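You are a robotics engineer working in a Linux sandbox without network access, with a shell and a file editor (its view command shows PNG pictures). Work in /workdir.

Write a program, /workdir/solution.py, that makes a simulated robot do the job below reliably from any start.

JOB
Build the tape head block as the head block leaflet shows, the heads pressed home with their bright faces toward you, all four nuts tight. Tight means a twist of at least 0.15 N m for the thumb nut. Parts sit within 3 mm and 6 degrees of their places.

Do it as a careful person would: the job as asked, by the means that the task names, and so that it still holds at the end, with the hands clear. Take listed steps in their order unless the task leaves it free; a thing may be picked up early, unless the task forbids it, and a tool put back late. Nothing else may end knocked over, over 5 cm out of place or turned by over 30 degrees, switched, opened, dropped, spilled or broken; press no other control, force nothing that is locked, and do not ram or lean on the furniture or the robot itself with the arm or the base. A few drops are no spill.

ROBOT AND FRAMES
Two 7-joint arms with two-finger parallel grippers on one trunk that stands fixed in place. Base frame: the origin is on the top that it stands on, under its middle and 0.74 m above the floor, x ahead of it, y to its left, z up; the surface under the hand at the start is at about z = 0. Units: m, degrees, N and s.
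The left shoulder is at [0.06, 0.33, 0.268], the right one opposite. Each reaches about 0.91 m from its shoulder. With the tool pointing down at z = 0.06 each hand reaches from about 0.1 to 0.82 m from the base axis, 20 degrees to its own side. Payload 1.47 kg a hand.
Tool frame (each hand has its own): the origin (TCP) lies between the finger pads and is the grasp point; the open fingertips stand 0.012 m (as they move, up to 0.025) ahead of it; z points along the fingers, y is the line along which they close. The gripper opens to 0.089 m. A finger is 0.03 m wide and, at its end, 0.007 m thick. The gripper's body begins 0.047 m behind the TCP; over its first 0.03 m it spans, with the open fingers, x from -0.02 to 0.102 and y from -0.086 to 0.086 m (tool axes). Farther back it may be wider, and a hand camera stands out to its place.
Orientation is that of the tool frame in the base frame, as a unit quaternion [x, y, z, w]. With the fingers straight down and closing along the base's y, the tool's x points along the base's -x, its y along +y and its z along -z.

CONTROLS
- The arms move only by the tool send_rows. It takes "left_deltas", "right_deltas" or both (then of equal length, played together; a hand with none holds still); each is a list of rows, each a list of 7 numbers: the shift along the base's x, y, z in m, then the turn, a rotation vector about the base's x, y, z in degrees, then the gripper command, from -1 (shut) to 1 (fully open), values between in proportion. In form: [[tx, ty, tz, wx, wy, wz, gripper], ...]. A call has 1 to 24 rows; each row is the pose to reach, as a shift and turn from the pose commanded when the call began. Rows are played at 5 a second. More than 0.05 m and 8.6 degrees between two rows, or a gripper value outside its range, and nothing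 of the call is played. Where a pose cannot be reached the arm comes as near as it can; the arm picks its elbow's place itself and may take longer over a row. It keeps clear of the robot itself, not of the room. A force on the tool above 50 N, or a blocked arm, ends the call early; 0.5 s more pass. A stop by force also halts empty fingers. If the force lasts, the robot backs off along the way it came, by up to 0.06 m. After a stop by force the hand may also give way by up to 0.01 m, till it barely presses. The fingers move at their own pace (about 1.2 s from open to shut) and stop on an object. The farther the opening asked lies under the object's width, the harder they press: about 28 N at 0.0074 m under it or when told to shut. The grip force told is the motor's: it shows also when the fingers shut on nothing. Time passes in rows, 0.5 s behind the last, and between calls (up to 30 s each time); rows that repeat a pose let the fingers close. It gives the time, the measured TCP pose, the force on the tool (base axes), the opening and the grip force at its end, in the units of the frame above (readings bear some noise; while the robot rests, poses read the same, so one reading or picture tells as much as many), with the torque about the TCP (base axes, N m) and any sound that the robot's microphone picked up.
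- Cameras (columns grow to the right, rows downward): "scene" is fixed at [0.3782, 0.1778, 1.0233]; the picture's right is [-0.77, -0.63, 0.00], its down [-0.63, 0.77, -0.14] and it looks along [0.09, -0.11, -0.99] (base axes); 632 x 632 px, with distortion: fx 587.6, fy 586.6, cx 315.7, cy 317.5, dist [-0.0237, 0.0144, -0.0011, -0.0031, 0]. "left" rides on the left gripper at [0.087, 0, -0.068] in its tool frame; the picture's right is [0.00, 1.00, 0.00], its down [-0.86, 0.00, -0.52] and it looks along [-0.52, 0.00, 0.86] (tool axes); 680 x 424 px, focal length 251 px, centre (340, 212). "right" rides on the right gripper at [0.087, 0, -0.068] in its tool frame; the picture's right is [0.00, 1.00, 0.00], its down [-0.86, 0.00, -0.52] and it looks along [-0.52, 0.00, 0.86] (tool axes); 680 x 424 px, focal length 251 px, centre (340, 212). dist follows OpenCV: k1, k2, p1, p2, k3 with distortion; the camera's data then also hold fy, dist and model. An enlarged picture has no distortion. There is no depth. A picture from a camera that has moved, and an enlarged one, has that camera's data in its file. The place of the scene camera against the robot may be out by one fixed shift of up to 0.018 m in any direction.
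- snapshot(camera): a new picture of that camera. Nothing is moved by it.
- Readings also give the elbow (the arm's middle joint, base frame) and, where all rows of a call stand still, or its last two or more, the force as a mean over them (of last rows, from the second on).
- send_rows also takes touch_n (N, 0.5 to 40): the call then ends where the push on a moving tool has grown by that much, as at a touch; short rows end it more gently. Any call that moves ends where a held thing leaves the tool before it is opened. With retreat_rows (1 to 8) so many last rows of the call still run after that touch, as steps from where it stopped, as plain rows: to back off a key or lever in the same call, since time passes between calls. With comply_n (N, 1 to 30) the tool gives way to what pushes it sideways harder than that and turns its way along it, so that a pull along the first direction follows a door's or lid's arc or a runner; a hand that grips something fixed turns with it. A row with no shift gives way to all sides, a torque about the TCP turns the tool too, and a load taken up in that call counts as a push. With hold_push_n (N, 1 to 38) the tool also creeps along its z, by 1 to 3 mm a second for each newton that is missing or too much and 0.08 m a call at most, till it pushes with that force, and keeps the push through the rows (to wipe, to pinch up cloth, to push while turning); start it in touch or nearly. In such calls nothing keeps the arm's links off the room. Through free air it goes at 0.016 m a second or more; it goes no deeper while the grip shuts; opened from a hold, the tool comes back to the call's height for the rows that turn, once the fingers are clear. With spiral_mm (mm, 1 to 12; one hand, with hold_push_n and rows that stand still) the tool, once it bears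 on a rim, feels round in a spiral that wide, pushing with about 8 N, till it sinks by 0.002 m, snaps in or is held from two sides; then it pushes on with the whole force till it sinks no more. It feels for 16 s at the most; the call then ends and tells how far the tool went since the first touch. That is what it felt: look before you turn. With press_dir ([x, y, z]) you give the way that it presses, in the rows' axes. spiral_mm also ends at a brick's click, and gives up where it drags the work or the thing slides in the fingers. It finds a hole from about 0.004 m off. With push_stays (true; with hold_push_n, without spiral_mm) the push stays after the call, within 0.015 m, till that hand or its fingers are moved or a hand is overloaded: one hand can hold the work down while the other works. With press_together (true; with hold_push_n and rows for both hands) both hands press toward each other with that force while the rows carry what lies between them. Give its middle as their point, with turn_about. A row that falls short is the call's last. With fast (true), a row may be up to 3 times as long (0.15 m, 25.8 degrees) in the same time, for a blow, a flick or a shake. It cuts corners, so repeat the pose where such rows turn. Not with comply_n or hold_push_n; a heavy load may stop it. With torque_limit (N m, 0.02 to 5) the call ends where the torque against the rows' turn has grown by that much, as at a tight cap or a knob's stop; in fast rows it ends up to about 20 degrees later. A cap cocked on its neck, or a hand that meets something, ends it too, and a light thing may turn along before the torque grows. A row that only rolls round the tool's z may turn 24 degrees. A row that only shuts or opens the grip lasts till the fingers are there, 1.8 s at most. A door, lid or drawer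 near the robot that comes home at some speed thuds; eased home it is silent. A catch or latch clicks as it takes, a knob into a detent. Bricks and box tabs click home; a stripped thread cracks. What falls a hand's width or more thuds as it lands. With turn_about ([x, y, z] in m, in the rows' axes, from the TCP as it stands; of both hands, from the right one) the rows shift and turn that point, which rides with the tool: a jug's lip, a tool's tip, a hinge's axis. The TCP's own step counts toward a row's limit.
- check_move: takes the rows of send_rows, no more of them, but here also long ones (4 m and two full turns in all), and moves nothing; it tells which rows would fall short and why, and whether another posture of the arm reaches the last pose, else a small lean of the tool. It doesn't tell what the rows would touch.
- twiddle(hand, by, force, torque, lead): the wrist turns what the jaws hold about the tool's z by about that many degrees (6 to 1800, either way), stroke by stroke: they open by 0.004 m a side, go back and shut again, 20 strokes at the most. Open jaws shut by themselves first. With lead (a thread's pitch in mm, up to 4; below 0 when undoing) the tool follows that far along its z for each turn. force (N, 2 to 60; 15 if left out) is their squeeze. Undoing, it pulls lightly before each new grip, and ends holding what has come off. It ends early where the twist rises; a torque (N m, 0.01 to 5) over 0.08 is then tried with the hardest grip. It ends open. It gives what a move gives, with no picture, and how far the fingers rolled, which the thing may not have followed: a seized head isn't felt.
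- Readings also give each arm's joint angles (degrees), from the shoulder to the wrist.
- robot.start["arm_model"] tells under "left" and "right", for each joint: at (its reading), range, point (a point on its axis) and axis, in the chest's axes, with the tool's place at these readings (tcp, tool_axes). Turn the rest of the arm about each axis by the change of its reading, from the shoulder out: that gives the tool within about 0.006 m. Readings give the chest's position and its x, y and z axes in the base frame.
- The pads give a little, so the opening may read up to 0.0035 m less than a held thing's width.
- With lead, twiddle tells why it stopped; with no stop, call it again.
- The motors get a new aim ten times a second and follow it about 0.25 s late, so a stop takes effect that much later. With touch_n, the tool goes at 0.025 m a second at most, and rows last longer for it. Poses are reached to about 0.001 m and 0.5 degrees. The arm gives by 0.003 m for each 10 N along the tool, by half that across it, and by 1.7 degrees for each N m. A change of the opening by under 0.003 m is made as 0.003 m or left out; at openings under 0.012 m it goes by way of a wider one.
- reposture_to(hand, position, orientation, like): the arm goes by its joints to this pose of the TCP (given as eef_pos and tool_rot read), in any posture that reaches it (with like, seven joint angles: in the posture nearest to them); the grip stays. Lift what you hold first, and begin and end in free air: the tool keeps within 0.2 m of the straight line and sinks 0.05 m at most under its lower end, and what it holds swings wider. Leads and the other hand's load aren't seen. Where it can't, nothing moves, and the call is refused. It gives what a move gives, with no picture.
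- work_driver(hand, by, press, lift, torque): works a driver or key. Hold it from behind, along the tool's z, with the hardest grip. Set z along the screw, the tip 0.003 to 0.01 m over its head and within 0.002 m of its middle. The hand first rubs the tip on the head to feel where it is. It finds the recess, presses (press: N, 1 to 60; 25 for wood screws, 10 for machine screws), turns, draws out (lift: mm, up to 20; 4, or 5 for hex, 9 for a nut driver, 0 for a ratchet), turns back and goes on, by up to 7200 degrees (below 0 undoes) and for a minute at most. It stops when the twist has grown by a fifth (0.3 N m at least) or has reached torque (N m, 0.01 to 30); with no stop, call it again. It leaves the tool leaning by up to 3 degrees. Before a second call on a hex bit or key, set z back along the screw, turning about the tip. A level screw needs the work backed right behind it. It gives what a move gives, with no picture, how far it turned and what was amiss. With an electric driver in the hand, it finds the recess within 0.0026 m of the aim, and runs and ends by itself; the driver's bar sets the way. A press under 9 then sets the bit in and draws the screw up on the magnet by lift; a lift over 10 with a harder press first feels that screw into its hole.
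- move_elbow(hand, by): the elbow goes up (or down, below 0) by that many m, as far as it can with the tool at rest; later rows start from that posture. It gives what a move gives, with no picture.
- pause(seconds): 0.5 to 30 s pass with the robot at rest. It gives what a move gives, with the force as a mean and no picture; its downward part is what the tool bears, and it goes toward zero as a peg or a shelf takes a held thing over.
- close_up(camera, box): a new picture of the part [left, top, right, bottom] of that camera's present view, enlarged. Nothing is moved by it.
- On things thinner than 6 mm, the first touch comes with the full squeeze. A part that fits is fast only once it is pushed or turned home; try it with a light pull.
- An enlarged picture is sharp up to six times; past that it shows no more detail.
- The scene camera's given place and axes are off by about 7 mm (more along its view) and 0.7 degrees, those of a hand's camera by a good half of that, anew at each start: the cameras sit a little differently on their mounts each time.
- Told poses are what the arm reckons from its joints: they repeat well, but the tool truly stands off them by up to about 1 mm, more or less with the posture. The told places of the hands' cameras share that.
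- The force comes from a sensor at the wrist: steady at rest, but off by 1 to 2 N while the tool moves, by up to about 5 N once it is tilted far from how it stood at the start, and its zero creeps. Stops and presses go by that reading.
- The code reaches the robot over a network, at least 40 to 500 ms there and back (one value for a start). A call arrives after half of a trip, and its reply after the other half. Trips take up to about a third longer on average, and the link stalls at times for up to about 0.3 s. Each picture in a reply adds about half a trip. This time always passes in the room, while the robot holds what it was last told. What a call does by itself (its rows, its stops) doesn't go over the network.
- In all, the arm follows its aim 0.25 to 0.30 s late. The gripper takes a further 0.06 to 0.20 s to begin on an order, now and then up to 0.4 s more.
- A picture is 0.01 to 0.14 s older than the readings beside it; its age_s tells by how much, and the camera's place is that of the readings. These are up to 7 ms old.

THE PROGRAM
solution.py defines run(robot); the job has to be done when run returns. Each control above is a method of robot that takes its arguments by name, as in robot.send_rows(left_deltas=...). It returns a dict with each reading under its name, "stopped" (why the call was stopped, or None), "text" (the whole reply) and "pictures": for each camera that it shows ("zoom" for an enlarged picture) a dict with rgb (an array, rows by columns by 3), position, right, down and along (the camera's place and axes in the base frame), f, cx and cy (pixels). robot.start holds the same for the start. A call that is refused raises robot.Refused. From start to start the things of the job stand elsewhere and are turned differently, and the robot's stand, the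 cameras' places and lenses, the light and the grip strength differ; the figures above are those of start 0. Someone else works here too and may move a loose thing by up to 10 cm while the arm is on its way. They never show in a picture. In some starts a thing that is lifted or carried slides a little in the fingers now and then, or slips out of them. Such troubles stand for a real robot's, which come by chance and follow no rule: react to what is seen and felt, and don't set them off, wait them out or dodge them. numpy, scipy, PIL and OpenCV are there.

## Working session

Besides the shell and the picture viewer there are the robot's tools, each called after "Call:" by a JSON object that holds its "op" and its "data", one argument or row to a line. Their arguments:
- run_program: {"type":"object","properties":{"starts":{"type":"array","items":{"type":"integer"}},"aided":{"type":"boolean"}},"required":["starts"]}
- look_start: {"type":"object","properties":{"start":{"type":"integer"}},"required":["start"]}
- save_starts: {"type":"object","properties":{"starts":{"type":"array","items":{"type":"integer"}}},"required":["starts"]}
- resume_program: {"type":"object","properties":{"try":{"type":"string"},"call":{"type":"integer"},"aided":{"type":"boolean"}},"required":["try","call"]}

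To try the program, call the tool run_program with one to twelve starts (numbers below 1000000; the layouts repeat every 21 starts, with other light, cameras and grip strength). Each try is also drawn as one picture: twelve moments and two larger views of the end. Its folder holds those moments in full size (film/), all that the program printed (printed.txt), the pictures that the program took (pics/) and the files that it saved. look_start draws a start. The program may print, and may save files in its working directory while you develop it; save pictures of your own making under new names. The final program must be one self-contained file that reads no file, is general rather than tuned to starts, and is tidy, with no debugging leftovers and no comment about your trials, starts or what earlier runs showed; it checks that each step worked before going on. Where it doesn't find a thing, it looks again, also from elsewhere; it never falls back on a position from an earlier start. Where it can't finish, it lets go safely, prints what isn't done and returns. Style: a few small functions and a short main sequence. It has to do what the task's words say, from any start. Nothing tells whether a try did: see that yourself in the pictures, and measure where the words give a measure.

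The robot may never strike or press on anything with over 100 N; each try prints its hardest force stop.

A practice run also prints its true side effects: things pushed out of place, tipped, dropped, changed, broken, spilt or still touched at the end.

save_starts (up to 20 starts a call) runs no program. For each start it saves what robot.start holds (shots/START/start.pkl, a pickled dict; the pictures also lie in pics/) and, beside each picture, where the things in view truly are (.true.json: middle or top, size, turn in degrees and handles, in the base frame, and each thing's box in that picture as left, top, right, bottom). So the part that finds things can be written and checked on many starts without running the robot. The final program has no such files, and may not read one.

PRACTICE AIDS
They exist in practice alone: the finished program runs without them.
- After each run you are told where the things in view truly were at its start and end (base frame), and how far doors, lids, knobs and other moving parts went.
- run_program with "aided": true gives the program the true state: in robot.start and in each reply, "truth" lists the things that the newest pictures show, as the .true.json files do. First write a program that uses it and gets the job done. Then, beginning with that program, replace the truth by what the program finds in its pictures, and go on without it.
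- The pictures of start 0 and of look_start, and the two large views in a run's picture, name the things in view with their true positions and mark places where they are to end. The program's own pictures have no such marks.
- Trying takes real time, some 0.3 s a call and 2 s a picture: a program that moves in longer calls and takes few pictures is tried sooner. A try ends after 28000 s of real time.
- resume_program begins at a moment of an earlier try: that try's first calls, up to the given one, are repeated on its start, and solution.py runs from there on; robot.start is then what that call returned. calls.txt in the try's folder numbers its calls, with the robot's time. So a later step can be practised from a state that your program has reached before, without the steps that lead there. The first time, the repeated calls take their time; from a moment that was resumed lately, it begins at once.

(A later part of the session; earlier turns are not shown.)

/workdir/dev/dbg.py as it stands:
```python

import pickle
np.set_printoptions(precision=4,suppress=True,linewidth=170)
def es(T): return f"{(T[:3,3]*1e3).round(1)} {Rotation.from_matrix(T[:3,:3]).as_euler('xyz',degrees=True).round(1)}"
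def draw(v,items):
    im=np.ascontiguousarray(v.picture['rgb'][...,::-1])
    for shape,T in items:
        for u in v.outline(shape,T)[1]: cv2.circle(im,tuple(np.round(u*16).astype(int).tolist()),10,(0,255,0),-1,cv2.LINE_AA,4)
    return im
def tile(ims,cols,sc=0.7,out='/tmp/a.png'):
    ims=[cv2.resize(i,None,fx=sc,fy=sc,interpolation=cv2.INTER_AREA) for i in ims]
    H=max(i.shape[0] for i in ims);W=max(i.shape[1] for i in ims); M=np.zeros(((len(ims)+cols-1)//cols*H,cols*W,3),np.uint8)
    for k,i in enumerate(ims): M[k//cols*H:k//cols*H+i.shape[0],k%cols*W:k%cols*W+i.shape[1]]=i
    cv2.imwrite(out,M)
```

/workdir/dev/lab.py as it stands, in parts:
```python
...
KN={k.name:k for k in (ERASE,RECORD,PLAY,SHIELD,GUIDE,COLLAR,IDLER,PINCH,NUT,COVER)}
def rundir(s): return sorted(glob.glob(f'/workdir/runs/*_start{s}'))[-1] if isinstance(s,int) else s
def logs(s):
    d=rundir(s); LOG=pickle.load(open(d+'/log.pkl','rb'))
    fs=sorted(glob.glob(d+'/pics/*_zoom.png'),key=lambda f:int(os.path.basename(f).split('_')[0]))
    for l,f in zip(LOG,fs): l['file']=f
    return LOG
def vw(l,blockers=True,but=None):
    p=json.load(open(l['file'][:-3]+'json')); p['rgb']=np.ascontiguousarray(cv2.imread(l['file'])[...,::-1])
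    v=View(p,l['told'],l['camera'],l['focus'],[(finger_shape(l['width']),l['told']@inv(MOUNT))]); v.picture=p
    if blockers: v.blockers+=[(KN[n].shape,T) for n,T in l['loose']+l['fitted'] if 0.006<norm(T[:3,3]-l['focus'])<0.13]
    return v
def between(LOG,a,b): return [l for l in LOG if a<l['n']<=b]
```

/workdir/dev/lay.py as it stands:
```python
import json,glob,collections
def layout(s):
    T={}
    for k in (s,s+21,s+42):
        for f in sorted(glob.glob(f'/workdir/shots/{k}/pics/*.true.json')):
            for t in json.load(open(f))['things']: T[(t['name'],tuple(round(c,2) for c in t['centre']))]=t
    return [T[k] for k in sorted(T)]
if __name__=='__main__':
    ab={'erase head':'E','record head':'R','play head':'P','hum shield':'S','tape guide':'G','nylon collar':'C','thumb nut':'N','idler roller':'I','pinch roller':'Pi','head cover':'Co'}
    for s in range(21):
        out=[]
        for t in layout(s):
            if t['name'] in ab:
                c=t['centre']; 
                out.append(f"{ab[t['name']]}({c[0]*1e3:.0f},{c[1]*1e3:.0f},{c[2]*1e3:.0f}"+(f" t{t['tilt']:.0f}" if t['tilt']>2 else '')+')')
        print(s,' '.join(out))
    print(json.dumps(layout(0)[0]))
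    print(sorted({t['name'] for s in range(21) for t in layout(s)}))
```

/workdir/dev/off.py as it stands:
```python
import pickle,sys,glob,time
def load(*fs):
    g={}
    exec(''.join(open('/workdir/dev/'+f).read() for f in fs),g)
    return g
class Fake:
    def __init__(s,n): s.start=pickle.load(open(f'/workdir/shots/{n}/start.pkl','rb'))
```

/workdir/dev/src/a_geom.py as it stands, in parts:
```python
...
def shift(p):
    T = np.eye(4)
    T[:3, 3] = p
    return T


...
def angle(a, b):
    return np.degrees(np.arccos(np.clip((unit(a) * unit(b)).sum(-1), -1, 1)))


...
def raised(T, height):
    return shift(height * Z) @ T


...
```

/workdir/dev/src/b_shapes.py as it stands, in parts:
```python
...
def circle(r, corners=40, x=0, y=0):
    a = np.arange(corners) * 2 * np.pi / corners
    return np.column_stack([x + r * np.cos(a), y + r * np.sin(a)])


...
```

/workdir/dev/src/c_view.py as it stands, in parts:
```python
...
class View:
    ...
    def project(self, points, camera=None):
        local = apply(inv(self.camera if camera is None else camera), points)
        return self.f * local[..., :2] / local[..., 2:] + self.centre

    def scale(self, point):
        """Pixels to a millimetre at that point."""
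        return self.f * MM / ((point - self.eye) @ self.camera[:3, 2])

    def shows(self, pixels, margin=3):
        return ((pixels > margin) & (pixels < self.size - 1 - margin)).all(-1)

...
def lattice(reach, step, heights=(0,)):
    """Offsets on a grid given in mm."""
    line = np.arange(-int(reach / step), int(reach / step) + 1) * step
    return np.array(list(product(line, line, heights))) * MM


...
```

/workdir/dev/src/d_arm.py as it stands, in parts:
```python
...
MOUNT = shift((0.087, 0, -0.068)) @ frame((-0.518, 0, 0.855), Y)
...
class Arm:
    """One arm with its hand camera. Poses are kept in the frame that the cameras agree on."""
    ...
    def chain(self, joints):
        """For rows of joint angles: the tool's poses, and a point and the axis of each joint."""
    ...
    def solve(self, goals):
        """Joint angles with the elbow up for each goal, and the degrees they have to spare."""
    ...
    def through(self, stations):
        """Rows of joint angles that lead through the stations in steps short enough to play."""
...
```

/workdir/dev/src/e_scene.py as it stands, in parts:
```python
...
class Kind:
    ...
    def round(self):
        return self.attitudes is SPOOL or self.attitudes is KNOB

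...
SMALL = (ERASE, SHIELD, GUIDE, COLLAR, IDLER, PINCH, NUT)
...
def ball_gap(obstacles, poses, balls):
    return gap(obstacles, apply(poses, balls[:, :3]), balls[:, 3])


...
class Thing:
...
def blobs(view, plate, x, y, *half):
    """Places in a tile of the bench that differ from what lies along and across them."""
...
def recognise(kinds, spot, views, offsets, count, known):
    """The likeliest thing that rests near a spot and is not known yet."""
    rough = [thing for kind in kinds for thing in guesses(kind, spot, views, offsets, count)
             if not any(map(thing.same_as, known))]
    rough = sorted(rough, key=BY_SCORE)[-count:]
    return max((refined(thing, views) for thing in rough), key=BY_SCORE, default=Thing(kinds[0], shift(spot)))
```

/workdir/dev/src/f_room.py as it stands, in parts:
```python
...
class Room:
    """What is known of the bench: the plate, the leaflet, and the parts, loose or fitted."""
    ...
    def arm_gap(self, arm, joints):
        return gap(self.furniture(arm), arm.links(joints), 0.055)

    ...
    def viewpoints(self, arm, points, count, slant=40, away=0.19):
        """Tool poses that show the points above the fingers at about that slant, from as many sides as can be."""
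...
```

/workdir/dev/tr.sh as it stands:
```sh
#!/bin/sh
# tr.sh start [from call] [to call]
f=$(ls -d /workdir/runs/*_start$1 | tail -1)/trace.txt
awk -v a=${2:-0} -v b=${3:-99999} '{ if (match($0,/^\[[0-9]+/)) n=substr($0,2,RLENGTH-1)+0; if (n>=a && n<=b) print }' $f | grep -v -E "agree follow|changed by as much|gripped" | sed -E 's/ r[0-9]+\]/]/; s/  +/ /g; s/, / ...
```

```bash
cd /workdir/runs/022_start246; ls; sed -n 316,336p calls.txt | cut -c1-260; cd /workdir/dev; ./py - <<'E'
from lab import *
L=logs(246)
for l in between(L,283,470):
    t=[t for t in l['truth'] if t['name']=='erase head']
    if t and l['by'] in('follow',): print(l['n'],l['by'],{k:v for k,v in t[0].items() if k not in('name',)})
E
```

```text
calls.txt
film
film.png
log.pkl
pics
printed.txt
solution.py
trace.txt
316 878.5 s send_rows
317 878.6 s close_up
318 879.5 s send_rows
319 882.9 s send_rows
320 884.4 s send_rows
321 886.0 s send_rows
322 891.0 s send_rows
323 892.1 s move_elbow
324 894.5 s send_rows
325 897.1 s send_rows
326 898.5 s send_rows
327 899.6 s send_rows
328 900.9 s move_elbow
329 905.3 s send_rows
330 905.4 s close_up
331 910.1 s send_rows
332 912.3 s send_rows
333 912.4 s close_up
334 916.0 s send_rows
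335 916.1 s close_up
336 920.4 s send_rows
286 follow {'centre': [0.57, 0.221, 0.011], 'size': [0.022, 0.021, 0.03], 'yaw': -104.0, 'tilt': 90, 'foot_top_z': [-0.003, 0.024]}
317 follow {'centre': [0.577, 0.191, 0.011], 'size': [0.022, 0.021, 0.03], 'yaw': -19.0, 'tilt': 90, 'foot_top_z': [0.0, 0.021]}
348 follow {'centre': [0.538, 0.176, 0.011], 'size': [0.022, 0.021, 0.03], 'yaw': 94.0, 'tilt': 90, 'foot_top_z': [0.0, 0.022]}
379 follow {'centre': [0.545, 0.177, 0.011], 'size': [0.022, 0.021, 0.03], 'yaw': 54.0, 'tilt': 90, 'foot_top_z': [0.0, 0.021]}
409 follow {'centre': [0.536, 0.175, 0.011], 'size': [0.022, 0.021, 0.03], 'yaw': 86.0, 'tilt': 90, 'foot_top_z': [0.0, 0.022]}
440 follow {'centre': [0.544, 0.175, 0.011], 'size': [0.022, 0.021, 0.03], 'yaw': 60.0, 'tilt': 90, 'foot_top_z': [0.0, 0.021]}
```

```bash
cd /workdir; cat > solution.py <<'E'
import numpy as np, cv2
def run(robot):
    ims=[]
    def see(tag,r):
        a=robot.close_up(camera='left',box=[227,210,453,351]); ims.append(cv2.resize(a['pictures']['zoom']['rgb'],(400,250))[...,::-1])
        t=[t for t in a['truth'] if t['name']=='erase head']
        print(tag,np.round(np.array(r['left_eef_pos'])*1e3,1),r['left_width'],np.round(r['left_ft_force'],1),t and (t[0]['centre'],t[0]['yaw'],t[0]['tilt'],t[0]['foot_top_z']))
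    r=robot.start; print(r['left_tool_rot']); see('hover',r)
    r=robot.send_rows(left_deltas=[[0,0,-0.0029*i,0,0,0,-1] for i in range(1,11)],touch_n=2.5); see('touch',r)
    g=2*(r['left_width']+0.009)/0.089-1
    r=robot.send_rows(left_deltas=[[0,0,0,0,0,0,g]]*2); see('open',r)
    r=robot.pause(seconds=1); see('wait',r)
    for k in range(4):
        r=robot.send_rows(left_deltas=[[0,0,0.008,0,0,0,g]]); see('up',r)
    cv2.imwrite('seq.png',np.vstack([np.hstack(ims[:4]),np.hstack(ims[4:8])]))
E
```

```text
(no output)
```

Call:
{"op": "resume_program", "data": {
  "try": "022_start246",
  "call": 324,
  "aided": true
}}

```text
start 246: the program ran to its end; ended at 904 s after 15 calls; force stops 0; side effects: none; picture: runs/023_start246/film.png
truly, at the start (base frame, m): hum shield middle [0.118, 0.06, 0.024], turned 150.0 degrees; tape guide middle [0.332, -0.146, 0.026], turned -64.0 degrees; nylon collar middle [0.737, -0.087, 0.016], turned -114.0 degrees; tape guide middle [0.285, -0.01, 0.026], turned 180.0 degrees; nylon collar middle [0.22, -0.019, 0.016], turned 162.0 degrees; idler roller middle [0.809, -0.046, 0.018], turned -22.0 degrees; pinch roller middle [0.234, 0.05, 0.018], turned -55.0 degrees; head cover middle [0.465, -0.125, 0.027], turned 180.0 degrees; erase head middle [0.83, 0.099, 0.015], turned 179.0 degrees; record head middle [0.53, 0.091, 0.011], turned 91.0 degrees; play head middle [0.805, 0.011, 0.021], turned -36.0 degrees; thumb nut middle [0.692, -0.162, 0.017], turned -142.0 degrees; thumb nut middle [0.231, -0.15, 0.017], turned 79.0 degrees; thumb nut middle [0.394, -0.21, 0.011], turned -130.0 degrees; thumb nut middle [0.287, -0.16, 0.017], turned -160.0 degrees; head block leaflet middle [0.478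, -0.335, 0.133], turned 180.0 degrees
truly, at the end (base frame, m): hum shield middle [0.118, 0.06, 0.024], turned 150.0 degrees; tape guide middle [0.332, -0.146, 0.026], turned -64.0 degrees; nylon collar middle [0.737, -0.087, 0.016], turned -114.0 degrees; tape guide middle [0.285, -0.01, 0.026], turned 180.0 degrees; nylon collar middle [0.22, -0.019, 0.016], turned 162.0 degrees; idler roller middle [0.809, -0.046, 0.018], turned -22.0 degrees; pinch roller middle [0.234, 0.05, 0.018], turned -55.0 degrees; head cover middle [0.465, -0.125, 0.027], turned 180.0 degrees; erase head middle [0.566, 0.164, 0.015], turned 150.0 degrees; record head middle [0.53, 0.091, 0.011], turned 91.0 degrees; play head middle [0.805, 0.011, 0.021], turned -36.0 degrees; thumb nut middle [0.692, -0.162, 0.017], turned -142.0 degrees; thumb nut middle [0.231, -0.15, 0.017], turned 79.0 degrees; thumb nut middle [0.394, -0.21, 0.011], turned -130.0 degrees; thumb nut middle [0.287, -0.16, 0.017], turned -160.0 degrees; head block plate middle [0.465, -0.005, 0.045], turned 180.0 degrees
[-0.424, 0.737, -0.262, -0.456]
hover [577.9 183.8  50.7] 0.0221 [ 1.   0.6 -0.1] ([0.567, 0.165, 0.04], 150.0, 4, [0.024, 0.055])
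touch [577.4 183.   25.9] 0.0221 [1.1 0.7 1. ] ([0.567, 0.164, 0.015], 150.0, 4, [-0.001, 0.031])
open [577.4 183.   25.9] 0.0308 [1.  0.7 0.3] ([0.566, 0.164, 0.015], 150.0, 0, [0.0, 0.03])
wait [577.4 183.   25.9] 0.0308 [1.1 0.9 0.4] ([0.566, 0.164, 0.015], 150.0, 0, [0.0, 0.03])
up [577.7 183.9  33.7] 0.0308 [0.8 0.7 0.3] ([0.566, 0.164, 0.015], 150.0, 0, [0.0, 0.03])
up [577.2 183.7  41.8] 0.0308 [0.9 0.5 0.2] ([0.566, 0.164, 0.015], 150.0, 0, [0.0, 0.03])
up [577.2 183.1  50. ] 0.0308 [0.9 0.8 0.2] ([0.566, 0.164, 0.015], 150.0, 0, [0.0, 0.03])
up [577.6 183.9  57.6] 0.0308 [0.9 0.6 0.1] ([0.566, 0.164, 0.015], 150.0, 0, [0.0, 0.03])
```

```bash
cd /workdir; cat > solution.py <<'E'
import numpy as np, cv2
def run(robot):
    r=robot.start; print(np.round(np.array(r['left_eef_pos'])*1e3,1),r['left_tool_rot'],r['left_width'],r['left_joint angles'])
    a=robot.snapshot(camera='scene')
    print([(t['centre'],t['yaw'],t['tilt']) for t in a['truth'] if t['name']=='erase head'])
E
```

```text
(no output)
```

Call:
{"op": "resume_program", "data": {
  "try": "022_start246",
  "call": 328,
  "aided": true
}}

```text
start 246: the program ran to its end; ended at 901 s after 1 calls; force stops 0; side effects: none; picture: runs/024_start246/film.png
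truly, at the start (base frame, m): hum shield middle [0.118, 0.06, 0.024], turned 150.0 degrees; tape guide middle [0.332, -0.146, 0.026], turned -64.0 degrees; nylon collar middle [0.737, -0.087, 0.016], turned -114.0 degrees; tape guide middle [0.285, -0.01, 0.026], turned 180.0 degrees; nylon collar middle [0.22, -0.019, 0.016], turned 162.0 degrees; idler roller middle [0.809, -0.046, 0.018], turned -22.0 degrees; pinch roller middle [0.234, 0.05, 0.018], turned -55.0 degrees; head cover middle [0.465, -0.125, 0.027], turned 180.0 degrees; erase head middle [0.83, 0.099, 0.015], turned 179.0 degrees; record head middle [0.53, 0.091, 0.011], turned 91.0 degrees; play head middle [0.805, 0.011, 0.021], turned -36.0 degrees; thumb nut middle [0.692, -0.162, 0.017], turned -142.0 degrees; thumb nut middle [0.231, -0.15, 0.017], turned 79.0 degrees; thumb nut middle [0.394, -0.21, 0.011], turned -130.0 degrees; thumb nut middle [0.287, -0.16, 0.017], turned -160.0 degrees; head block leaflet middle [0.478, -0.335, 0.133], turned 180.0 degrees
truly, at the end (base frame, m): hum shield middle [0.118, 0.06, 0.024], turned 150.0 degrees; tape guide middle [0.332, -0.146, 0.026], turned -64.0 degrees; nylon collar middle [0.737, -0.087, 0.016], turned -114.0 degrees; tape guide middle [0.285, -0.01, 0.026], turned 180.0 degrees; nylon collar middle [0.22, -0.019, 0.016], turned 162.0 degrees; idler roller middle [0.809, -0.046, 0.018], turned -22.0 degrees; pinch roller middle [0.234, 0.05, 0.018], turned -55.0 degrees; head cover middle [0.465, -0.125, 0.027], turned 180.0 degrees; erase head middle [0.566, 0.164, 0.015], turned 150.0 degrees; record head middle [0.53, 0.091, 0.011], turned 91.0 degrees; play head middle [0.805, 0.011, 0.021], turned -36.0 degrees; thumb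 nut middle [0.692, -0.162, 0.017], turned -142.0 degrees; thumb nut middle [0.231, -0.15, 0.017], turned 79.0 degrees; thumb nut middle [0.394, -0.21, 0.011], turned -130.0 degrees; thumb nut middle [0.287, -0.16, 0.017], turned -160.0 degrees; head block plate middle [0.465, -0.005, 0.045], turned 180.0 degrees
[577.4 183.7  70.6] [-0.424, 0.736, -0.262, -0.457] 0.0308 [-20.4, 55.9, 23.5, 79.0, 31.9, 87.2, -133.5]
[([0.566, 0.164, 0.015], 150.0, 0)]
```

```bash
cd /workdir/dev; ./py - <<'E'
from lab import *
L=logs(246)
for l in between(L,325,336):
    T=l['told']@inv(MOUNT); print(l['n'],es(T),angle(T[:3,2],-Z).round(),[(t['centre'],t['tilt']) for t in l['truth'] if t['name']=='erase head'])
E
```

```text
Traceback (most recent call last):
  File "<stdin>", line 2, in <module>
  File "/workdir/dev/lab.py", line 16, in logs
    d=rundir(s); LOG=pickle.load(open(d+'/log.pkl','rb'))
                                 ~~~~^^^^^^^^^^^^^^^^^^^
FileNotFoundError: [Errno 2] No such file or directory: '/workdir/runs/024_start246/log.pkl'
```

```bash
cd /workdir/dev; sed -i "s#def rundir(s): return sorted(glob.glob(f'/workdir/runs/\*_start{s}'))\[-1\]#def rundir(s): return os.path.dirname(sorted(glob.glob(f'/workdir/runs/*_start{s}/log.pkl'))[-1])#" lab.py; sed -i 's#f=$(ls -d /workdir/runs/\*_start$1 | tail -1)/trace.txt#f=$(ls -d /workdir/runs/*_start$1/trace.txt | tail -1)#' tr.sh; ./py - <<'E'
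from lab import *
L=logs(246)
for l in between(L,325,336)+between(L,356,366):
    T=l['told']@inv(MOUNT); print(l['n'],es(T),angle(T[:3,2],-Z).round(),[(t['centre'],t['tilt']) for t in l['truth'] if t['name']=='erase head'])
E
```

```text
330 [584.  133.6  98.1] [-179.8   15.   -60.2] 15.0 [([0.538, 0.176, 0.011], 90)]
333 [547.6 193.8  97.5] [179.8  15.  120.1] 15.0 [([0.538, 0.176, 0.011], 90)]
335 [595.8 182.2  97.2] [179.9  14.9  29.9] 15.0 [([0.538, 0.176, 0.011], 90)]
360 [584.7 133.   98.2] [179.9  15.  -60.3] 15.0 [([0.545, 0.177, 0.011], 90)]
364 [548.2 193.3  97.5] [-180.    15.2  119.8] 15.0 [([0.545, 0.177, 0.011], 90)]
366 [596.  182.   97.1] [179.7  15.   30. ] 15.0 [([0.545, 0.177, 0.011], 90)]
```

```bash
cd /workdir/dev; ./tr.sh 221 0 99999 170 | grep -v "  see\| see " | head -70
```

```text
[23 46s] agree calibrate [465.7,-4.3,28.9] 0.97
[52 92s] agree calibrate [465.1,-6.1,30.4] 0.97
[65 119s] kit [465.7 -4.3 28.9] [ 0. 0. 179.8] [ 473.9 -244.6 2. ] [ -0. -0. -179.2] [0.6,1.8,-1.5]
[263 764s] stock missing [] 15
[263 764s] PICK erase head left cost 11.9 w30/30 tilt 18 camz -0.31 s 0 d -0.0 put -15
[266 782s] follow erase head [691.3,20.0,19.8] t90 y56 err [1.0,1.3,-0.2] true t90 y56.0
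[273 800s] short 4.6
[282 818s] PICK erase head left cost 4.4 w22/22 tilt 31 camz -0.49 s 4 d 0.0 put 60
[285 832s] follow erase head [566.5,224.6,10.0] t90 y-106 err [1.3,1.5,-0.0] true t90 y-105.0
[293 853s] short 4.4
[304 874s] PICK erase head left cost -3.7 w22/22 tilt 0 camz -0.00 s -0 d 5.0 put None
[308 888s] follow erase head [565.6,165.6,19.0] t0 y-31 err [0.6,0.6,-0.0] true t0 y-31.0
[315 902s] lined [0.7,0.1] slide 0.0 true ([2.1,1.1,-0.5],1)
[317 905s] short 7.6
[318 912s] > {'hold_push_n': 20,'spiral_mm': 3} went: [-0.0003,0.0001,-0.0066] | heard: snap |  sank
[318 912s] entered [0.4,0.3,0.6]
[318 912s] pushed [0.4,0.3,0.6]
[329 933s] seat erase head [510.4,-29.3,41.2] t0 y180 err [1.4,1.7,0.2] true t0 y180.0 71 0.83
[329 933s] DONE erase head
[329 933s] PICK record head right cost 6.3 w22/22 tilt 30 camz -0.50 s 4 d 0.0 put 60
[339 954s] follow record head [771.5,-51.0,19.5] t90 y-39 err [1.0,1.1,-0.5] true t90 y-38.0
[351 978s] short 4.7
[372 1009s] PICK record head left cost -2.6 w22/22 tilt 0 camz -0.00 s -0 d 5.0 put None
[385 1034s] follow record head [355.2,225.3,17.2] t0 y150 err [0.2,0.3,-1.8] true t0 y150.0
[391 1045s] lined [0.3,-0.3] slide 0.0 true ([0.2,-0.7,-2.0],0)
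[393 1048s] short 5.9
[394 1055s] > {'hold_push_n': 20,'spiral_mm': 3} went: [-0.0007,0.0001,-0.0066] | heard: snap |  sank
[394 1055s] entered [0.3,-0.7,-0.9]
[394 1055s] pushed [0.3,-0.7,-0.9]
[407 1081s] seat record head [466.0,-29.7,40.4] t0 y-180 err [1.0,1.3,-0.6] true t0 y180.0 76 0.83
[407 1081s] DONE record head
[407 1081s] PICK play head right cost 12.9 w22/22 tilt 17 camz 0.26 s -4 d 2.5 put 15
[415 1100s] follow play head [797.2,-124.0,19.1] t90 y90 err [0.2,2.0,-0.9] true t90 y91.0
[427 1122s] short 3.9
[452 1158s] PICK play head right cost 6.6 w22/22 tilt 31 camz -0.50 s 4 d 0.0 put 60
Trying again: there is no free way for the right hand.
[465 1186s] stock missing [] 13
[465 1186s] PICK play head right cost 6.8 w22/22 tilt 31 camz -0.50 s 4 d 0.0 put 60
Trying again: there is no free way for the right hand.
[472 1203s] stock missing [] 13
[472 1203s] PICK play head right cost 6.9 w22/22 tilt 31 camz -0.50 s 4 d 0.0 put 60
Trying again: there is no free way for the right hand.
[479 1218s] stock missing [] 13
[479 1218s] PICK play head right cost 8.8 w22/22 tilt 31 camz -0.50 s 0 d -3.0 put 60
Trying again: there is no free way for the right hand.
[486 1232s] stock missing [] 13
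[486 1232s] PICK play head left cost 9.2 w30/30 tilt 7 camz 0.12 s 0 d 2.5 put 0
[489 1242s] follow play head [357.1,166.5,9.4] t90 y-120 err [0.5,1.5,-0.6] true t90 y-120.0
[495 1255s] short 4.2
[507 1280s] PICK play head left cost 4.9 w22/22 tilt 31 camz -0.49 s 4 d 0.0 put 60
[511 1297s] follow play head [497.5,227.1,9.9] t90 y-106 err [1.4,1.0,-0.1] true t90 y-105.0
[518 1318s] short 4.8
[529 1339s] PICK play head left cost -2.5 w22/22 tilt 0 camz -0.00 s -0 d 5.0 put None
[531 1347s] follow play head [567.1,166.9,19.0] t0 y-31 err [1.1,1.9,-0.0] true t0 y-30.0
[538 1364s] lined [0.9,1.3] slide 0.0 true ([-1.4,-0.8,-0.5],1)
[540 1367s] short 7.3
[541 1374s] > {'hold_push_n': 20,'spiral_mm': 3} went: [-0.0004,0.0,-0.0065] | heard: snap |  sank
[541 1374s] entered [0.2,0.9,0.3]
[541 1374s] pushed [0.2,0.9,0.3]
[550 1394s] seat play head [422.2,-29.5,41.2] t0 y179 err [1.2,1.5,0.2] true t0 y180.0 75 0.86
[550 1394s] DONE play head
[550 1394s] PICK hum shield left cost -3.5 w28/28 tilt 0 camz 0.00 s -0 d 6.0 put None
[552 1402s] follow hum shield [495.2,119.6,13.3] t0 y114 err [0.2,1.6,-0.7] true t0 y114.0
[558 1413s] lined [0.3,-0.1] slide 0.0 true ([-0.4,-0.7,-0.3],1)
[560 1418s] short 0.9
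[561 1419s] short 27.6
[561 1419s] entered [0.6,0.0,0.4]
[561 1419s] pushed [0.6,0.0,0.4]
[571 1441s] seat hum shield [422.3,-29.5,43.2] t0 y180 err [1.3,1.5,-0.8] true t0 y180.0 82 0.85
[571 1441s] DONE hum shield
```

```bash
cd /workdir/dev; ./tr.sh 244 0 99999 150 | cut -c1-130 | awk 'NR>3' | head -100
```

```text
[73 129s] see head cover [466.3,-125.1,32.5] t1 y91 err [1.3,-0.1,5.5] true t0 y180.0 355 0.82
[83 154s] see head cover [465.2,-125.0,27.7] t0 y91 err [0.2,0.0,0.7] true t0 y180.0 350 0.89
[102 245s] see pinch roller [204.8,44.2,18.2] t0 y2 err [-0.2,-0.8,0.2] true t0 y180.0 82 0.72
[112 279s] see idler roller [805.1,-17.3,19.7] t0 y74 err [0.1,-0.3,1.7] true t0 y46.0 130 0.93
[120 307s] see hum shield [157.0,43.3,24.0] t0 y94 err [1.0,-0.7,-0.0] true t0 y94.0 99 0.83
[127 334s] see play head [610.8,96.8,11.0] t0 y-28 err [0.8,-2.2,-8.0] true t180 y150.0 44 0.67
[137 366s] see tape guide [484.8,-218.8,9.1] t90 y2 err [-0.2,0.2,0.1] true t90 y-179.0 82 0.90
[153 409s] see record head [827.2,49.1,18.8] t90 y-37 err [-0.4,0.2,-2.2] true t90 y-38.0 68 0.79
[164 441s] see thumb nut [777.7,-113.6,18.8] t0 y97 err [-0.3,-0.6,1.8] true t0 y118.0 49 0.81
[172 469s] see erase head [683.9,-54.8,20.5] t90 y-144 err [0.3,-0.0,-0.5] true t90 y-144.0 59 0.74
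[182 503s] see thumb nut [635.3,-153.9,17.7] t0 y-2 err [0.3,-0.9,0.7] true t0 y64.0 46 0.80
[191 531s] see tape guide [591.3,-106.7,26.0] t0 y145 err [0.3,-1.7,0.0] true t0 y178.0 87 0.93
[199 556s] see thumb nut [384.0,-174.7,17.5] t0 y108 err [-0.0,-0.7,0.5] true t0 y33.0 56 0.87
[206 575s] see erase head [808.2,-192.1,21.0] t0 y0 err [122.2,-134.1,-4.0] true t90 y-144.0 10 0.47
[215 604s] see nylon collar [640.9,18.5,16.4] t0 y157 err [-0.1,-1.5,0.4] true t0 y-126.0 47 0.87
[222 627s] see nylon collar [218.1,-56.5,16.4] t0 y144 err [0.1,-0.5,0.4] true t0 y76.0 48 0.88
[230 653s] see thumb nut [764.9,-190.0,13.7] t90 y-179 err [-13.1,-77.0,-3.3] true t0 y118.0 10 0.50
[238 681s] see nylon collar [760.7,41.0,23.5] t90 y1 err [119.7,21.0,7.5] true t0 y-126.0 -3 0.36
[246 704s] see tape guide [637.4,56.3,20.7] t90 y1 err [46.4,161.3,-5.3] true t0 y178.0 -1 0.39
[255 734s] see nylon collar [702.3,39.9,21.9] t90 y-0 err [61.3,19.9,5.9] true t0 y-126.0 -3 0.36
[267 766s] see nylon collar [91.4,284.5,5.3] t90 y119 err [-126.6,340.5,-10.7] true t0 y76.0 -6 0.33
[288 846s] see nylon collar [691.3,106.0,21.0] t90 y-0 err [50.3,86.0,5.0] true t0 y-126.0 -17 0.22
[299 874s] see thumb nut [77.5,-34.2,1.2] t53 y-94 err [-59.5,45.8,-15.8] true t0 y-157.0 -3 0.45
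[308 900s] see nylon collar [761.4,-189.7,12.7] t90 y1 err [120.4,-209.7,-3.3] true t0 y-126.0 7 0.49
[315 921s] see nylon collar [418.0,-118.9,30.9] t90 y90 err [200.0,-62.9,14.9] true t0 y76.0 -3 0.34
[324 948s] see nylon collar [578.0,-77.2,29.2] t90 y89 err [-63.0,-97.2,13.2] true t0 y-126.0 -6 0.33
[324 948s] stock missing ['thumb nut'] 14
[324 948s] PICK erase head left cost 3.9 w22/22 tilt 30 camz -0.50 s 4 d 2.5 put 60
[327 961s] follow erase head [684.5,-55.9,20.5] t90 y-144 err [0.8,-1.1,-0.5] true t90 y-144.0
[334 981s] short 4.4
[345 1002s] see erase head [578.0,185.1,15.4] t0 y86 err [7.0,-8.9,0.4] true t90 y0.0 -4 0.38
Trying again: the erase head is not where it was set down.
[357 1034s] see erase head [572.1,195.9,10.1] t90 y1 err [1.2,-2.1,-0.9] true t90 y0.0 59 0.69
[375 1109s] see thumb nut [278.6,-244.3,-1.3] t49 y1 err [-105.4,-70.3,-18.3] true t0 y33.0 -2 0.46
[389 1147s] see record head [636.4,58.7,12.3] t90 y-179 err [-194.6,2.7,-7.7] true t90 y-38.0 16 0.49
[396 1167s] see thumb nut [813.4,-188.0,18.2] t90 y1 err [35.4,-75.0,1.2] true t0 y118.0 12 0.50
[406 1198s] see nylon collar [755.8,40.3,28.6] t90 y0 err [114.8,20.3,12.6] true t0 y-126.0 -2 0.38
[416 1225s] see thumb nut [765.3,-189.4,13.2] t90 y180 err [-12.7,-76.4,-3.8] true t0 y118.0 9 0.48
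[429 1266s] see nylon collar [836.9,148.2,21.1] t90 y120 err [195.9,128.2,5.1] true t0 y-126.0 -19 0.15
[439 1291s] see nylon collar [93.4,287.5,3.9] t90 y133 err [-124.6,343.5,-12.1] true t0 y76.0 -1 0.38
[459 1361s] see erase head [474.1,46.9,31.7] t90 y88 err [-100.9,-146.9,20.7] true t90 y0.0 11 0.46
[467 1388s] see tape guide [637.5,52.6,21.1] t90 y1 err [46.5,157.6,-4.9] true t0 y178.0 -1 0.39
[478 1424s] see nylon collar [420.2,-148.7,13.1] t90 y2 err [202.2,-92.7,-2.9] true t0 y76.0 5 0.51
[485 1445s] see erase head [509.2,-136.4,17.3] t90 y-178 err [-61.7,-334.4,6.3] true t90 y0.0 7 0.49
[495 1474s] see erase head [435.5,-95.8,34.6] t90 y1 err [-135.5,-285.8,23.6] true t90 y0.0 6 0.44
[495 1474s] stock missing ['thumb nut'] 14
[495 1474s] PICK erase head left cost 7.1 w22/22 tilt 30 camz -0.50 s 4 d 2.5 put 60
[497 1486s] follow erase head [572.6,195.2,10.1] t90 y0 err [1.6,-2.8,-0.9] true t90 y0.0
[505 1505s] short 3.7
[516 1526s] see erase head [544.1,173.9,10.4] t90 y-108 err [6.3,-2.8,-0.6] true t90 y84.0 17 0.49
Trying again: the erase head is not where it was set down.
[527 1551s] see erase head [538.8,175.5,10.9] t90 y-108 err [1.1,-1.2,-0.1] true t90 y84.0 70 0.77
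[542 1607s] see thumb nut [137.5,-80.6,17.3] t0 y61 err [0.5,-0.6,0.3] true t0 y-157.0 55 0.87
[542 1607s] stock missing [] 15
[542 1607s] PICK erase head left cost 5.2 w21/21 tilt 30 camz -0.50 s 4 d 2.5 put 60
Trying again: the left hand did not get where it was sent.
[546 1622s] stock missing [] 15
[546 1622s] PICK erase head left cost 4.6 w21/21 tilt 30 camz -0.50 s 4 d 2.5 put 60
[548 1629s] follow erase head [537.3,175.4,10.9] t90 y-108 err [-0.4,-1.3,-0.1] true t90 y84.0
[555 1645s] short 3.9
[565 1665s] see erase head [545.0,175.0,13.9] t43 y70 err [-0.5,-0.1,-1.0] true t41 y70.0 35 0.70
[565 1665s] PICK erase head left cost 1.8 w22/22 tilt 13 camz -0.22 s -0 d 8.0 put 30
[567 1671s] follow erase head [544.3,174.1,13.9] t43 y71 err [-1.3,-1.0,-1.0] true t41 y70.0
[573 1686s] short 2.1
[583 1706s] see erase head [564.5,225.4,19.7] t0 y178 err [1.5,-1.6,0.7] true t0 y180.0 72 0.81
[583 1706s] PICK erase head left cost -3.5 w22/22 tilt 0 camz 0.00 s -0 d 5.0 put None
[585 1715s] follow erase head [563.5,226.2,19.7] t0 y-179 err [0.5,-0.8,0.7] true t0 y180.0
[591 1726s] lined [-0.5,-0.3] slide 0.0 true ([-0.1,-0.2,0.6],0)
[593 1729s] short 7.5
[594 1737s] > {'hold_push_n': 20,'spiral_mm': 3} went: [-0.0003,0.0003,-0.0066] | heard: snap |  sank
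[594 1737s] entered [0.4,-0.1,0.4]
[594 1737s] pushed [0.4,-0.1,0.4]
[604 1756s] seat erase head [509.9,-31.7,41.6] t0 y178 err [0.9,-0.7,0.6] true t0 y-180.0 65 0.80
[604 1756s] DONE erase head
[604 1756s] PICK record head right cost 10.9 w22/22 tilt 45 camz 0.71 s -4 d -3.0 put -45
[615 1780s] follow record head [828.6,47.3,18.8] t90 y-38 err [0.1,-1.6,-1.2] true t90 y-38.0
[626 1800s] short 4.8
[650 1833s] see record head [561.3,165.0,19.7] t0 y87 err [0.3,0.0,0.7] true t0 y89.0 68 0.79
[650 1833s] PICK record head left cost -3.7 w22/22 tilt 0 camz -0.00 s -0 d 5.0 put None
[660 1854s] follow record head [561.1,164.2,19.7] t0 y89 err [0.1,-0.8,0.7] true t0 y89.0
cut off
```

```bash
cd /workdir/dev; ./py - <<'E'
from lab import *
L=logs(244)
P=np.array([0.137,-0.080,0.017])
ims=[]
for l in L:
    if l['by']=='scan':
        v=vw(l,False); px=v.project(P[None])[0]
        if v.shows(px) and norm(l['focus'][:2]-P[:2])<0.2:
            im=np.ascontiguousarray(v.picture['rgb'][...,::-1]); cv2.circle(im,tuple(px.astype(int).tolist()),25,(0,255,0),1); ims.append(im)
            bl=blobs(v,l['plate'],0.315,0.05,0.105,0.18)
            print(l['n'],v.size,v.scale(P).round(2),[ (b[:2]*1e3).round().tolist() for b in bl])
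            for b in bl:
                if norm(b[:2]-P[:2])<0.03:
                    t=recognise(SMALL,b,[v],lattice(18,1.2),4,[]); print('   ',t.kind.name,t.at,t.score,t.share)
tile(ims,2,0.7)
E
```

```text
86 [680 424] 1.62 [[205.0, 47.0], [155.0, 45.0], [61.0, -8.0], [218.0, -57.0], [138.0, -79.0]]
    thumb nut [ 0.1371 -0.0811  0.0193] 57.82462477315418 0.9897300300811587
270 [680 424] 1.43 [[85.0, 82.0], [193.0, 49.0], [219.0, 45.0], [169.0, 45.0], [68.0, -16.0], [222.0, -56.0], [140.0, -81.0], [99.0, -174.0]]
    thumb nut [ 0.1367 -0.0815  0.0164] 52.95042625877804 0.8293366145515755
360 [680 424] 1.45 [[50.0, 124.0], [197.0, 49.0], [219.0, 45.0], [169.0, 45.0], [66.0, -16.0], [222.0, -56.0], [140.0, -81.0]]
    thumb nut [ 0.1367 -0.0817  0.0167] 54.49726830119733 0.8416066873354424
441 [680 424] 1.42 [[205.0, 49.0], [157.0, 45.0], [62.0, -18.0], [218.0, -57.0], [138.0, -79.0], [111.0, -196.0]]
    thumb nut [ 0.1381 -0.0801  0.019 ] 43.42375182321332 0.7670536238594851
529 [680 424] 1.42 [[203.0, 49.0], [155.0, 47.0], [60.0, -20.0], [218.0, -55.0], [140.0, -79.0], [97.0, -174.0], [111.0, -192.0]]
    thumb nut [ 0.1351 -0.0797  0.0173] 45.181013211155474 0.9417368547695323
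```

View /tmp/a.png

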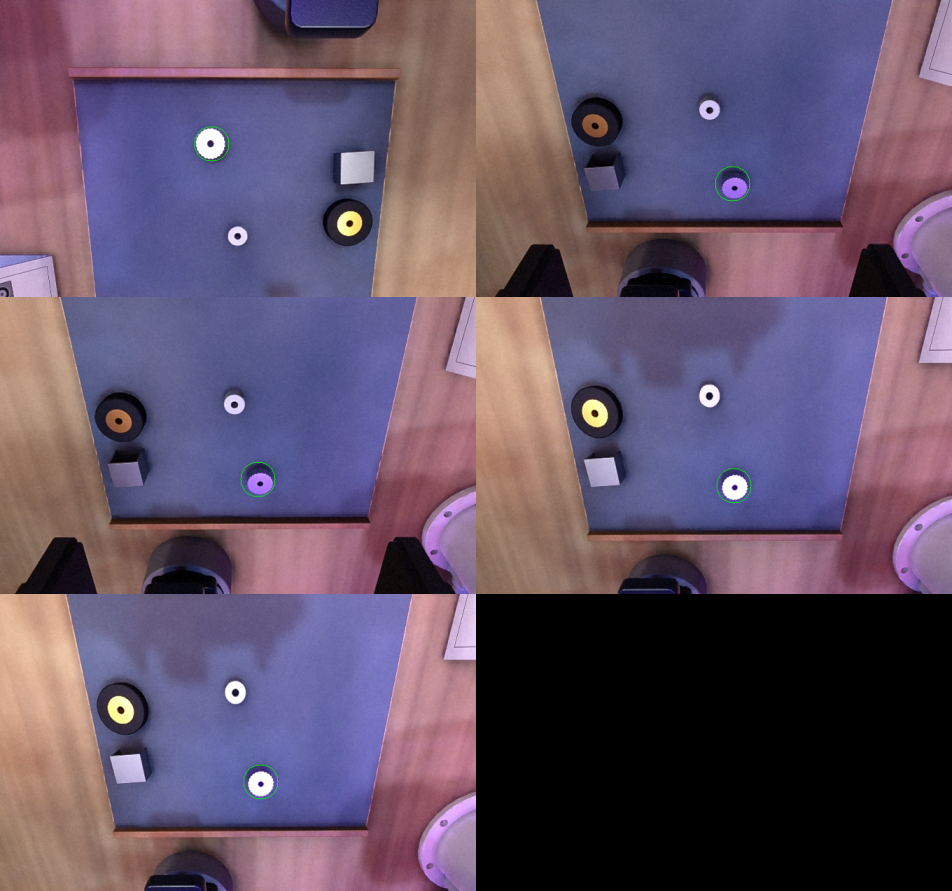

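```bash
cd /workdir/dev; cat off.py; ./py - <<'E'
from lab import *
L=logs(244)
for l in between(L,120,200)+between(L,530,546): 
    T=l['told']@inv(MOUNT); print(l['n'],l['by'],(l['focus']*1e3).round(),(T[:3,3]*1e3).round(),l['joints'].round())
E
```

```text
import pickle,sys,glob,time
def load(*fs):
    g={}
    exec(''.join(open('/workdir/dev/'+f).read() for f in fs),g)
    return g
class Fake:
    def __init__(s,n): s.start=pickle.load(open(f'/workdir/shots/{n}/start.pkl','rb'))
122 inspect [606.  90.  11.] [642.  90. 100.] [18. 54.  5. 56.  2. 84. 20.]
124 inspect [606.  90.  11.] [588. 119. 100.] [ 32.  22. -13. 115.  26.  35. 120.]
127 inspect [606.  90.  11.] [601.  81. 105.] [  7.  33.  21.  95. -14.  55. -86.]
131 inspect [ 494. -212.   11.] [ 512. -182.  100.] [45. 47. -1. 71. 18. 59. 95.]
134 inspect [ 494. -212.   11.] [ 425. -171.  140.] [  22.   30.   39.  102.  -36.   44. -131.]
137 inspect [ 494. -212.   11.] [ 493. -198.  105.] [ 38.  42.  14.  82.   2.  46. -43.]
140 inspect [138. -79.  21.] [ 120. -110.  109.] [ 61.  15.  26. 119. -17.  62. -23.]
144 inspect [827.  46.  21.] [748.  46. 150.] [  15.   52.   17.   57.  -23.   59. -146.]
148 inspect [827.  46.  21.] [773. 139.  77.] [ -6.  51.  21.  82.  45.  29. -93.]
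153 inspect [827.  46.  21.] [734.  -8.  77.] [ 51.  60. -26.  67. -29.  42.  90.]
156 inspect [ 779. -111.   21.] [685. -57.  76.] [ 33.  46.  -8.  96. -40.  -9.  42.]
159 inspect [ 779. -111.   21.] [714.   1. 200.] [ 23.  48.   2.  56.   8.  64. 142.]
164 inspect [ 779. -111.   21.] [ 650. -110.  199.] [  26.   53.   30.   50.  -36.   72. -128.]
166 inspect [674. -60.  21.] [643. -77. 109.] [ 27.  55.  22.  59. -35.  67. -97.]
169 inspect [674. -60.  21.] [674. -25. 109.] [ 29.  50.  -5.  64.  20.  60. 107.]
172 inspect [674. -60.  21.] [639. -59. 110.] [  15.   47.   31.   77.  -39.   54. -123.]
176 inspect [ 635. -150.   21.] [ 635. -115.  110.] [ 39.  55. -10.  57.  23.  62. 114.]
179 inspect [ 635. -150.   21.] [ 599. -150.  109.] [  30.   52.   24.   65.  -35.   58. -119.]
182 inspect [ 635. -150.   21.] [ 628. -138.  115.] [ 38.  50.   1.  65.   7.  51. -26.]
185 inspect [ 593. -107.   21.] [592. -72. 109.] [ 50.  42. -23.  82.  35.  55. 104.]
189 inspect [ 593. -107.   21.] [ 575. -136.  109.] [ 43.  63.  12.  41. -25.  83. -67.]
191 inspect [ 593. -107.   21.] [ 604. -107.  116.] [38. 55.  1. 52. -1. 73. 39.]
193 inspect [ 385. -171.   21.] [ 403. -140.  110.] [ 50.  26.   0. 105.  20.  46.  96.]
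196 inspect [ 385. -171.   21.] [ 350. -170.  109.] [ 37.  28.  30. 106. -37.  48. -92.]
199 inspect [ 385. -171.   21.] [ 391. -181.  115.] [58. 33. -0. 90.  0. 57. -3.]
531 scan [361. -57.  10.] [369. -57. 289.] [ 55.   3.  -4. 103.   0.  74.  51.]
533 scan [571. -55.  10.] [578. -55. 289.] [ 41.  40. -10.  51.   6.  90.  34.]
535 scan [781. -53.  10.] [647. -53. 256.] [ 51.  29. -18.  84. -12.  45.  44.]
537 inspect [140. -79.  21.] [171. -97. 110.] [ 66.  12.   6. 121.  10.  58.  35.]
539 inspect [140. -79.  21.] [159. -49. 110.] [ 65.  -9.   8. 151.  26.  30. 111.]
542 inspect [140. -79.  21.] [ 122. -109.  110.] [ 75.  14.  12. 119. -13.  61. -26.]
```

```bash
cd /workdir/dev; sed -n 540,548p ../runs/022_start244/calls.txt; cat > /tmp/s.py <<'E'
from lab import *
def mk(start,L,n):
    l=[x for x in L if x['n']==n][0]
    room=Room(); room.plate=l['plate']; room.leaflet=l['plate']@shift((0,0.24,-0.03))
    room.loose=[Thing(KN[a],T) for a,T in l['loose']]; room.fitted=[Thing(KN[a],T) for a,T in l['fitted']]
    arm=Arm(Fake(start%21),l['arm'],1 if l['arm']=='left' else -1); arm.tool=l['told']@inv(MOUNT); arm.aim=arm.tool.copy(); arm.joints=l['joints']; arm.width=arm.opening=l['width']
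    return room,arm,l
E
cat /tmp/s.py | tail -n +2 >> lab.py; ls ../shots | tr '\n' ' '; ./py - <<'E'
from lab import *
L=logs(244)
room,arm,l=mk(244,L,140)
mid=l['focus']
gs=list(room.viewpoints(arm,mid+np.insert(circle(0.7*0.021,8),2,0,1),3))
for g in gs: print(es(g),arm.solve(g[None]))
goal=gs[1]
lifts, balls, obstacles = np.array([0, 0.03, 0.06, 0.1, 0.16, 0.25]), arm.balls(), room.obstacles(arm)
firsts, lasts = (np.array([raised(T, lift) for lift in lifts]) for T in (arm.aim, goal))
starts, (ends, spare) = arm.solve(firsts)[0], arm.solve(lasts)
print(starts.round(),ends.round(),spare.round())
print(ball_gap(obstacles,firsts,balls),ball_gap(obstacles,lasts,balls),room.arm_gap(arm,starts),room.arm_gap(arm,ends))
for i in range(4):
    j=arm.through([starts[i],ends[i]]); ac=arm.chain(j)[0]; print((ball_gap(obstacles,ac,balls)*1e3).round(),room.arm_gap(arm,j).min())
E
```

```text
540 1604.7 s send_rows
541 1607.0 s send_rows
542 1607.1 s close_up
543 1617.7 s send_rows
544 1619.2 s send_rows
545 1620.0 s send_rows
546 1622.3 s send_rows
547 1629.0 s send_rows
548 1629.1 s close_up
0 1 10 11 12 13 14 15 16 17 18 19 2 20 21 22 23 3 4 42 5 6 7 8 9 [ 120.5 -110.1  109.3] [ 180.   15. -120.] (array([[ 85.9632,  13.3264,   0.    , 119.4847,  -9.6101,  60.0578, -28.2582]]), array([49.5153]))
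[156.  -48.6 109.3] [180.  15.  60.] (array([[ 72.6873,  -8.89  ,   0.    , 151.6   ,  23.1241,  28.9689, 113.2288]]), array([17.4]))
[169.  -97.1 109.3] [180.  15. -30.] (array([[ 71.2234,  11.9584,   0.    , 121.5705,  11.5671,  58.3818,  34.1503]]), array([47.4295]))
[[ 86.  13.   0. 119. -10.  60. -28.]
 [ 86.  11.   0. 118.  -9.  65. -29.]
 [ 86.   8.   0. 115.  -9.  69. -30.]
 [ 86.   6.   0. 112.  -9.  75. -30.]
 [ 87.   4.   0. 104.  -8.  85. -32.]
 [ 87.   5.   0.  89.  -8.  99. -33.]] [[ 73.  -9.   0. 152.  23.  29. 113.]
 [ 72. -13.   0. 150.  20.  35. 116.]
 [ 71. -17.   0. 148.  17.  40. 119.]
 [ 71. -21.   0. 144.  15.  48. 121.]
 [ 70. -24.   0. 137.  13.  58. 124.]
 [ 69. -25.   0. 123.  12.  73. 127.]] [17. 19. 21. 25. 32. 36.]
[0.0287 0.0296 0.0344 0.0344 0.0344 0.0487] [0.0291 0.0302 0.0443 0.0491 0.0491 0.0491] [ 0.0011  0.0021  0.0022  0.0005 -0.0015 -0.0032] [0.05   0.05   0.05   0.0471 0.0431 0.0421]
[29. 30. 33. 37. 43. 48. 50. 50. 50. 50. 50. 50. 50. 50. 50. 50. 50. 50. 50. 50. 45. 40. 36. 32. 30. 29.] 0.001073056493872869
[30. 31. 34. 38. 43. 49. 50. 50. 50. 50. 50. 50. 50. 50. 50. 50. 50. 50. 50. 50. 47. 42. 37. 34. 31. 30.] 0.002053633132646414
[34. 34. 35. 39. 46. 50. 50. 50. 50. 50. 50. 50. 50. 50. 50. 50. 50. 50. 50. 50. 50. 50. 49. 46. 45. 44.] 0.0022063158997843377
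[34. 34. 35. 40. 47. 50. 50. 50. 50. 50. 50. 50. 50. 50. 50. 50. 50. 50. 50. 50. 50. 50. 50. 50. 50. 49.] 0.0004751576757899764
```

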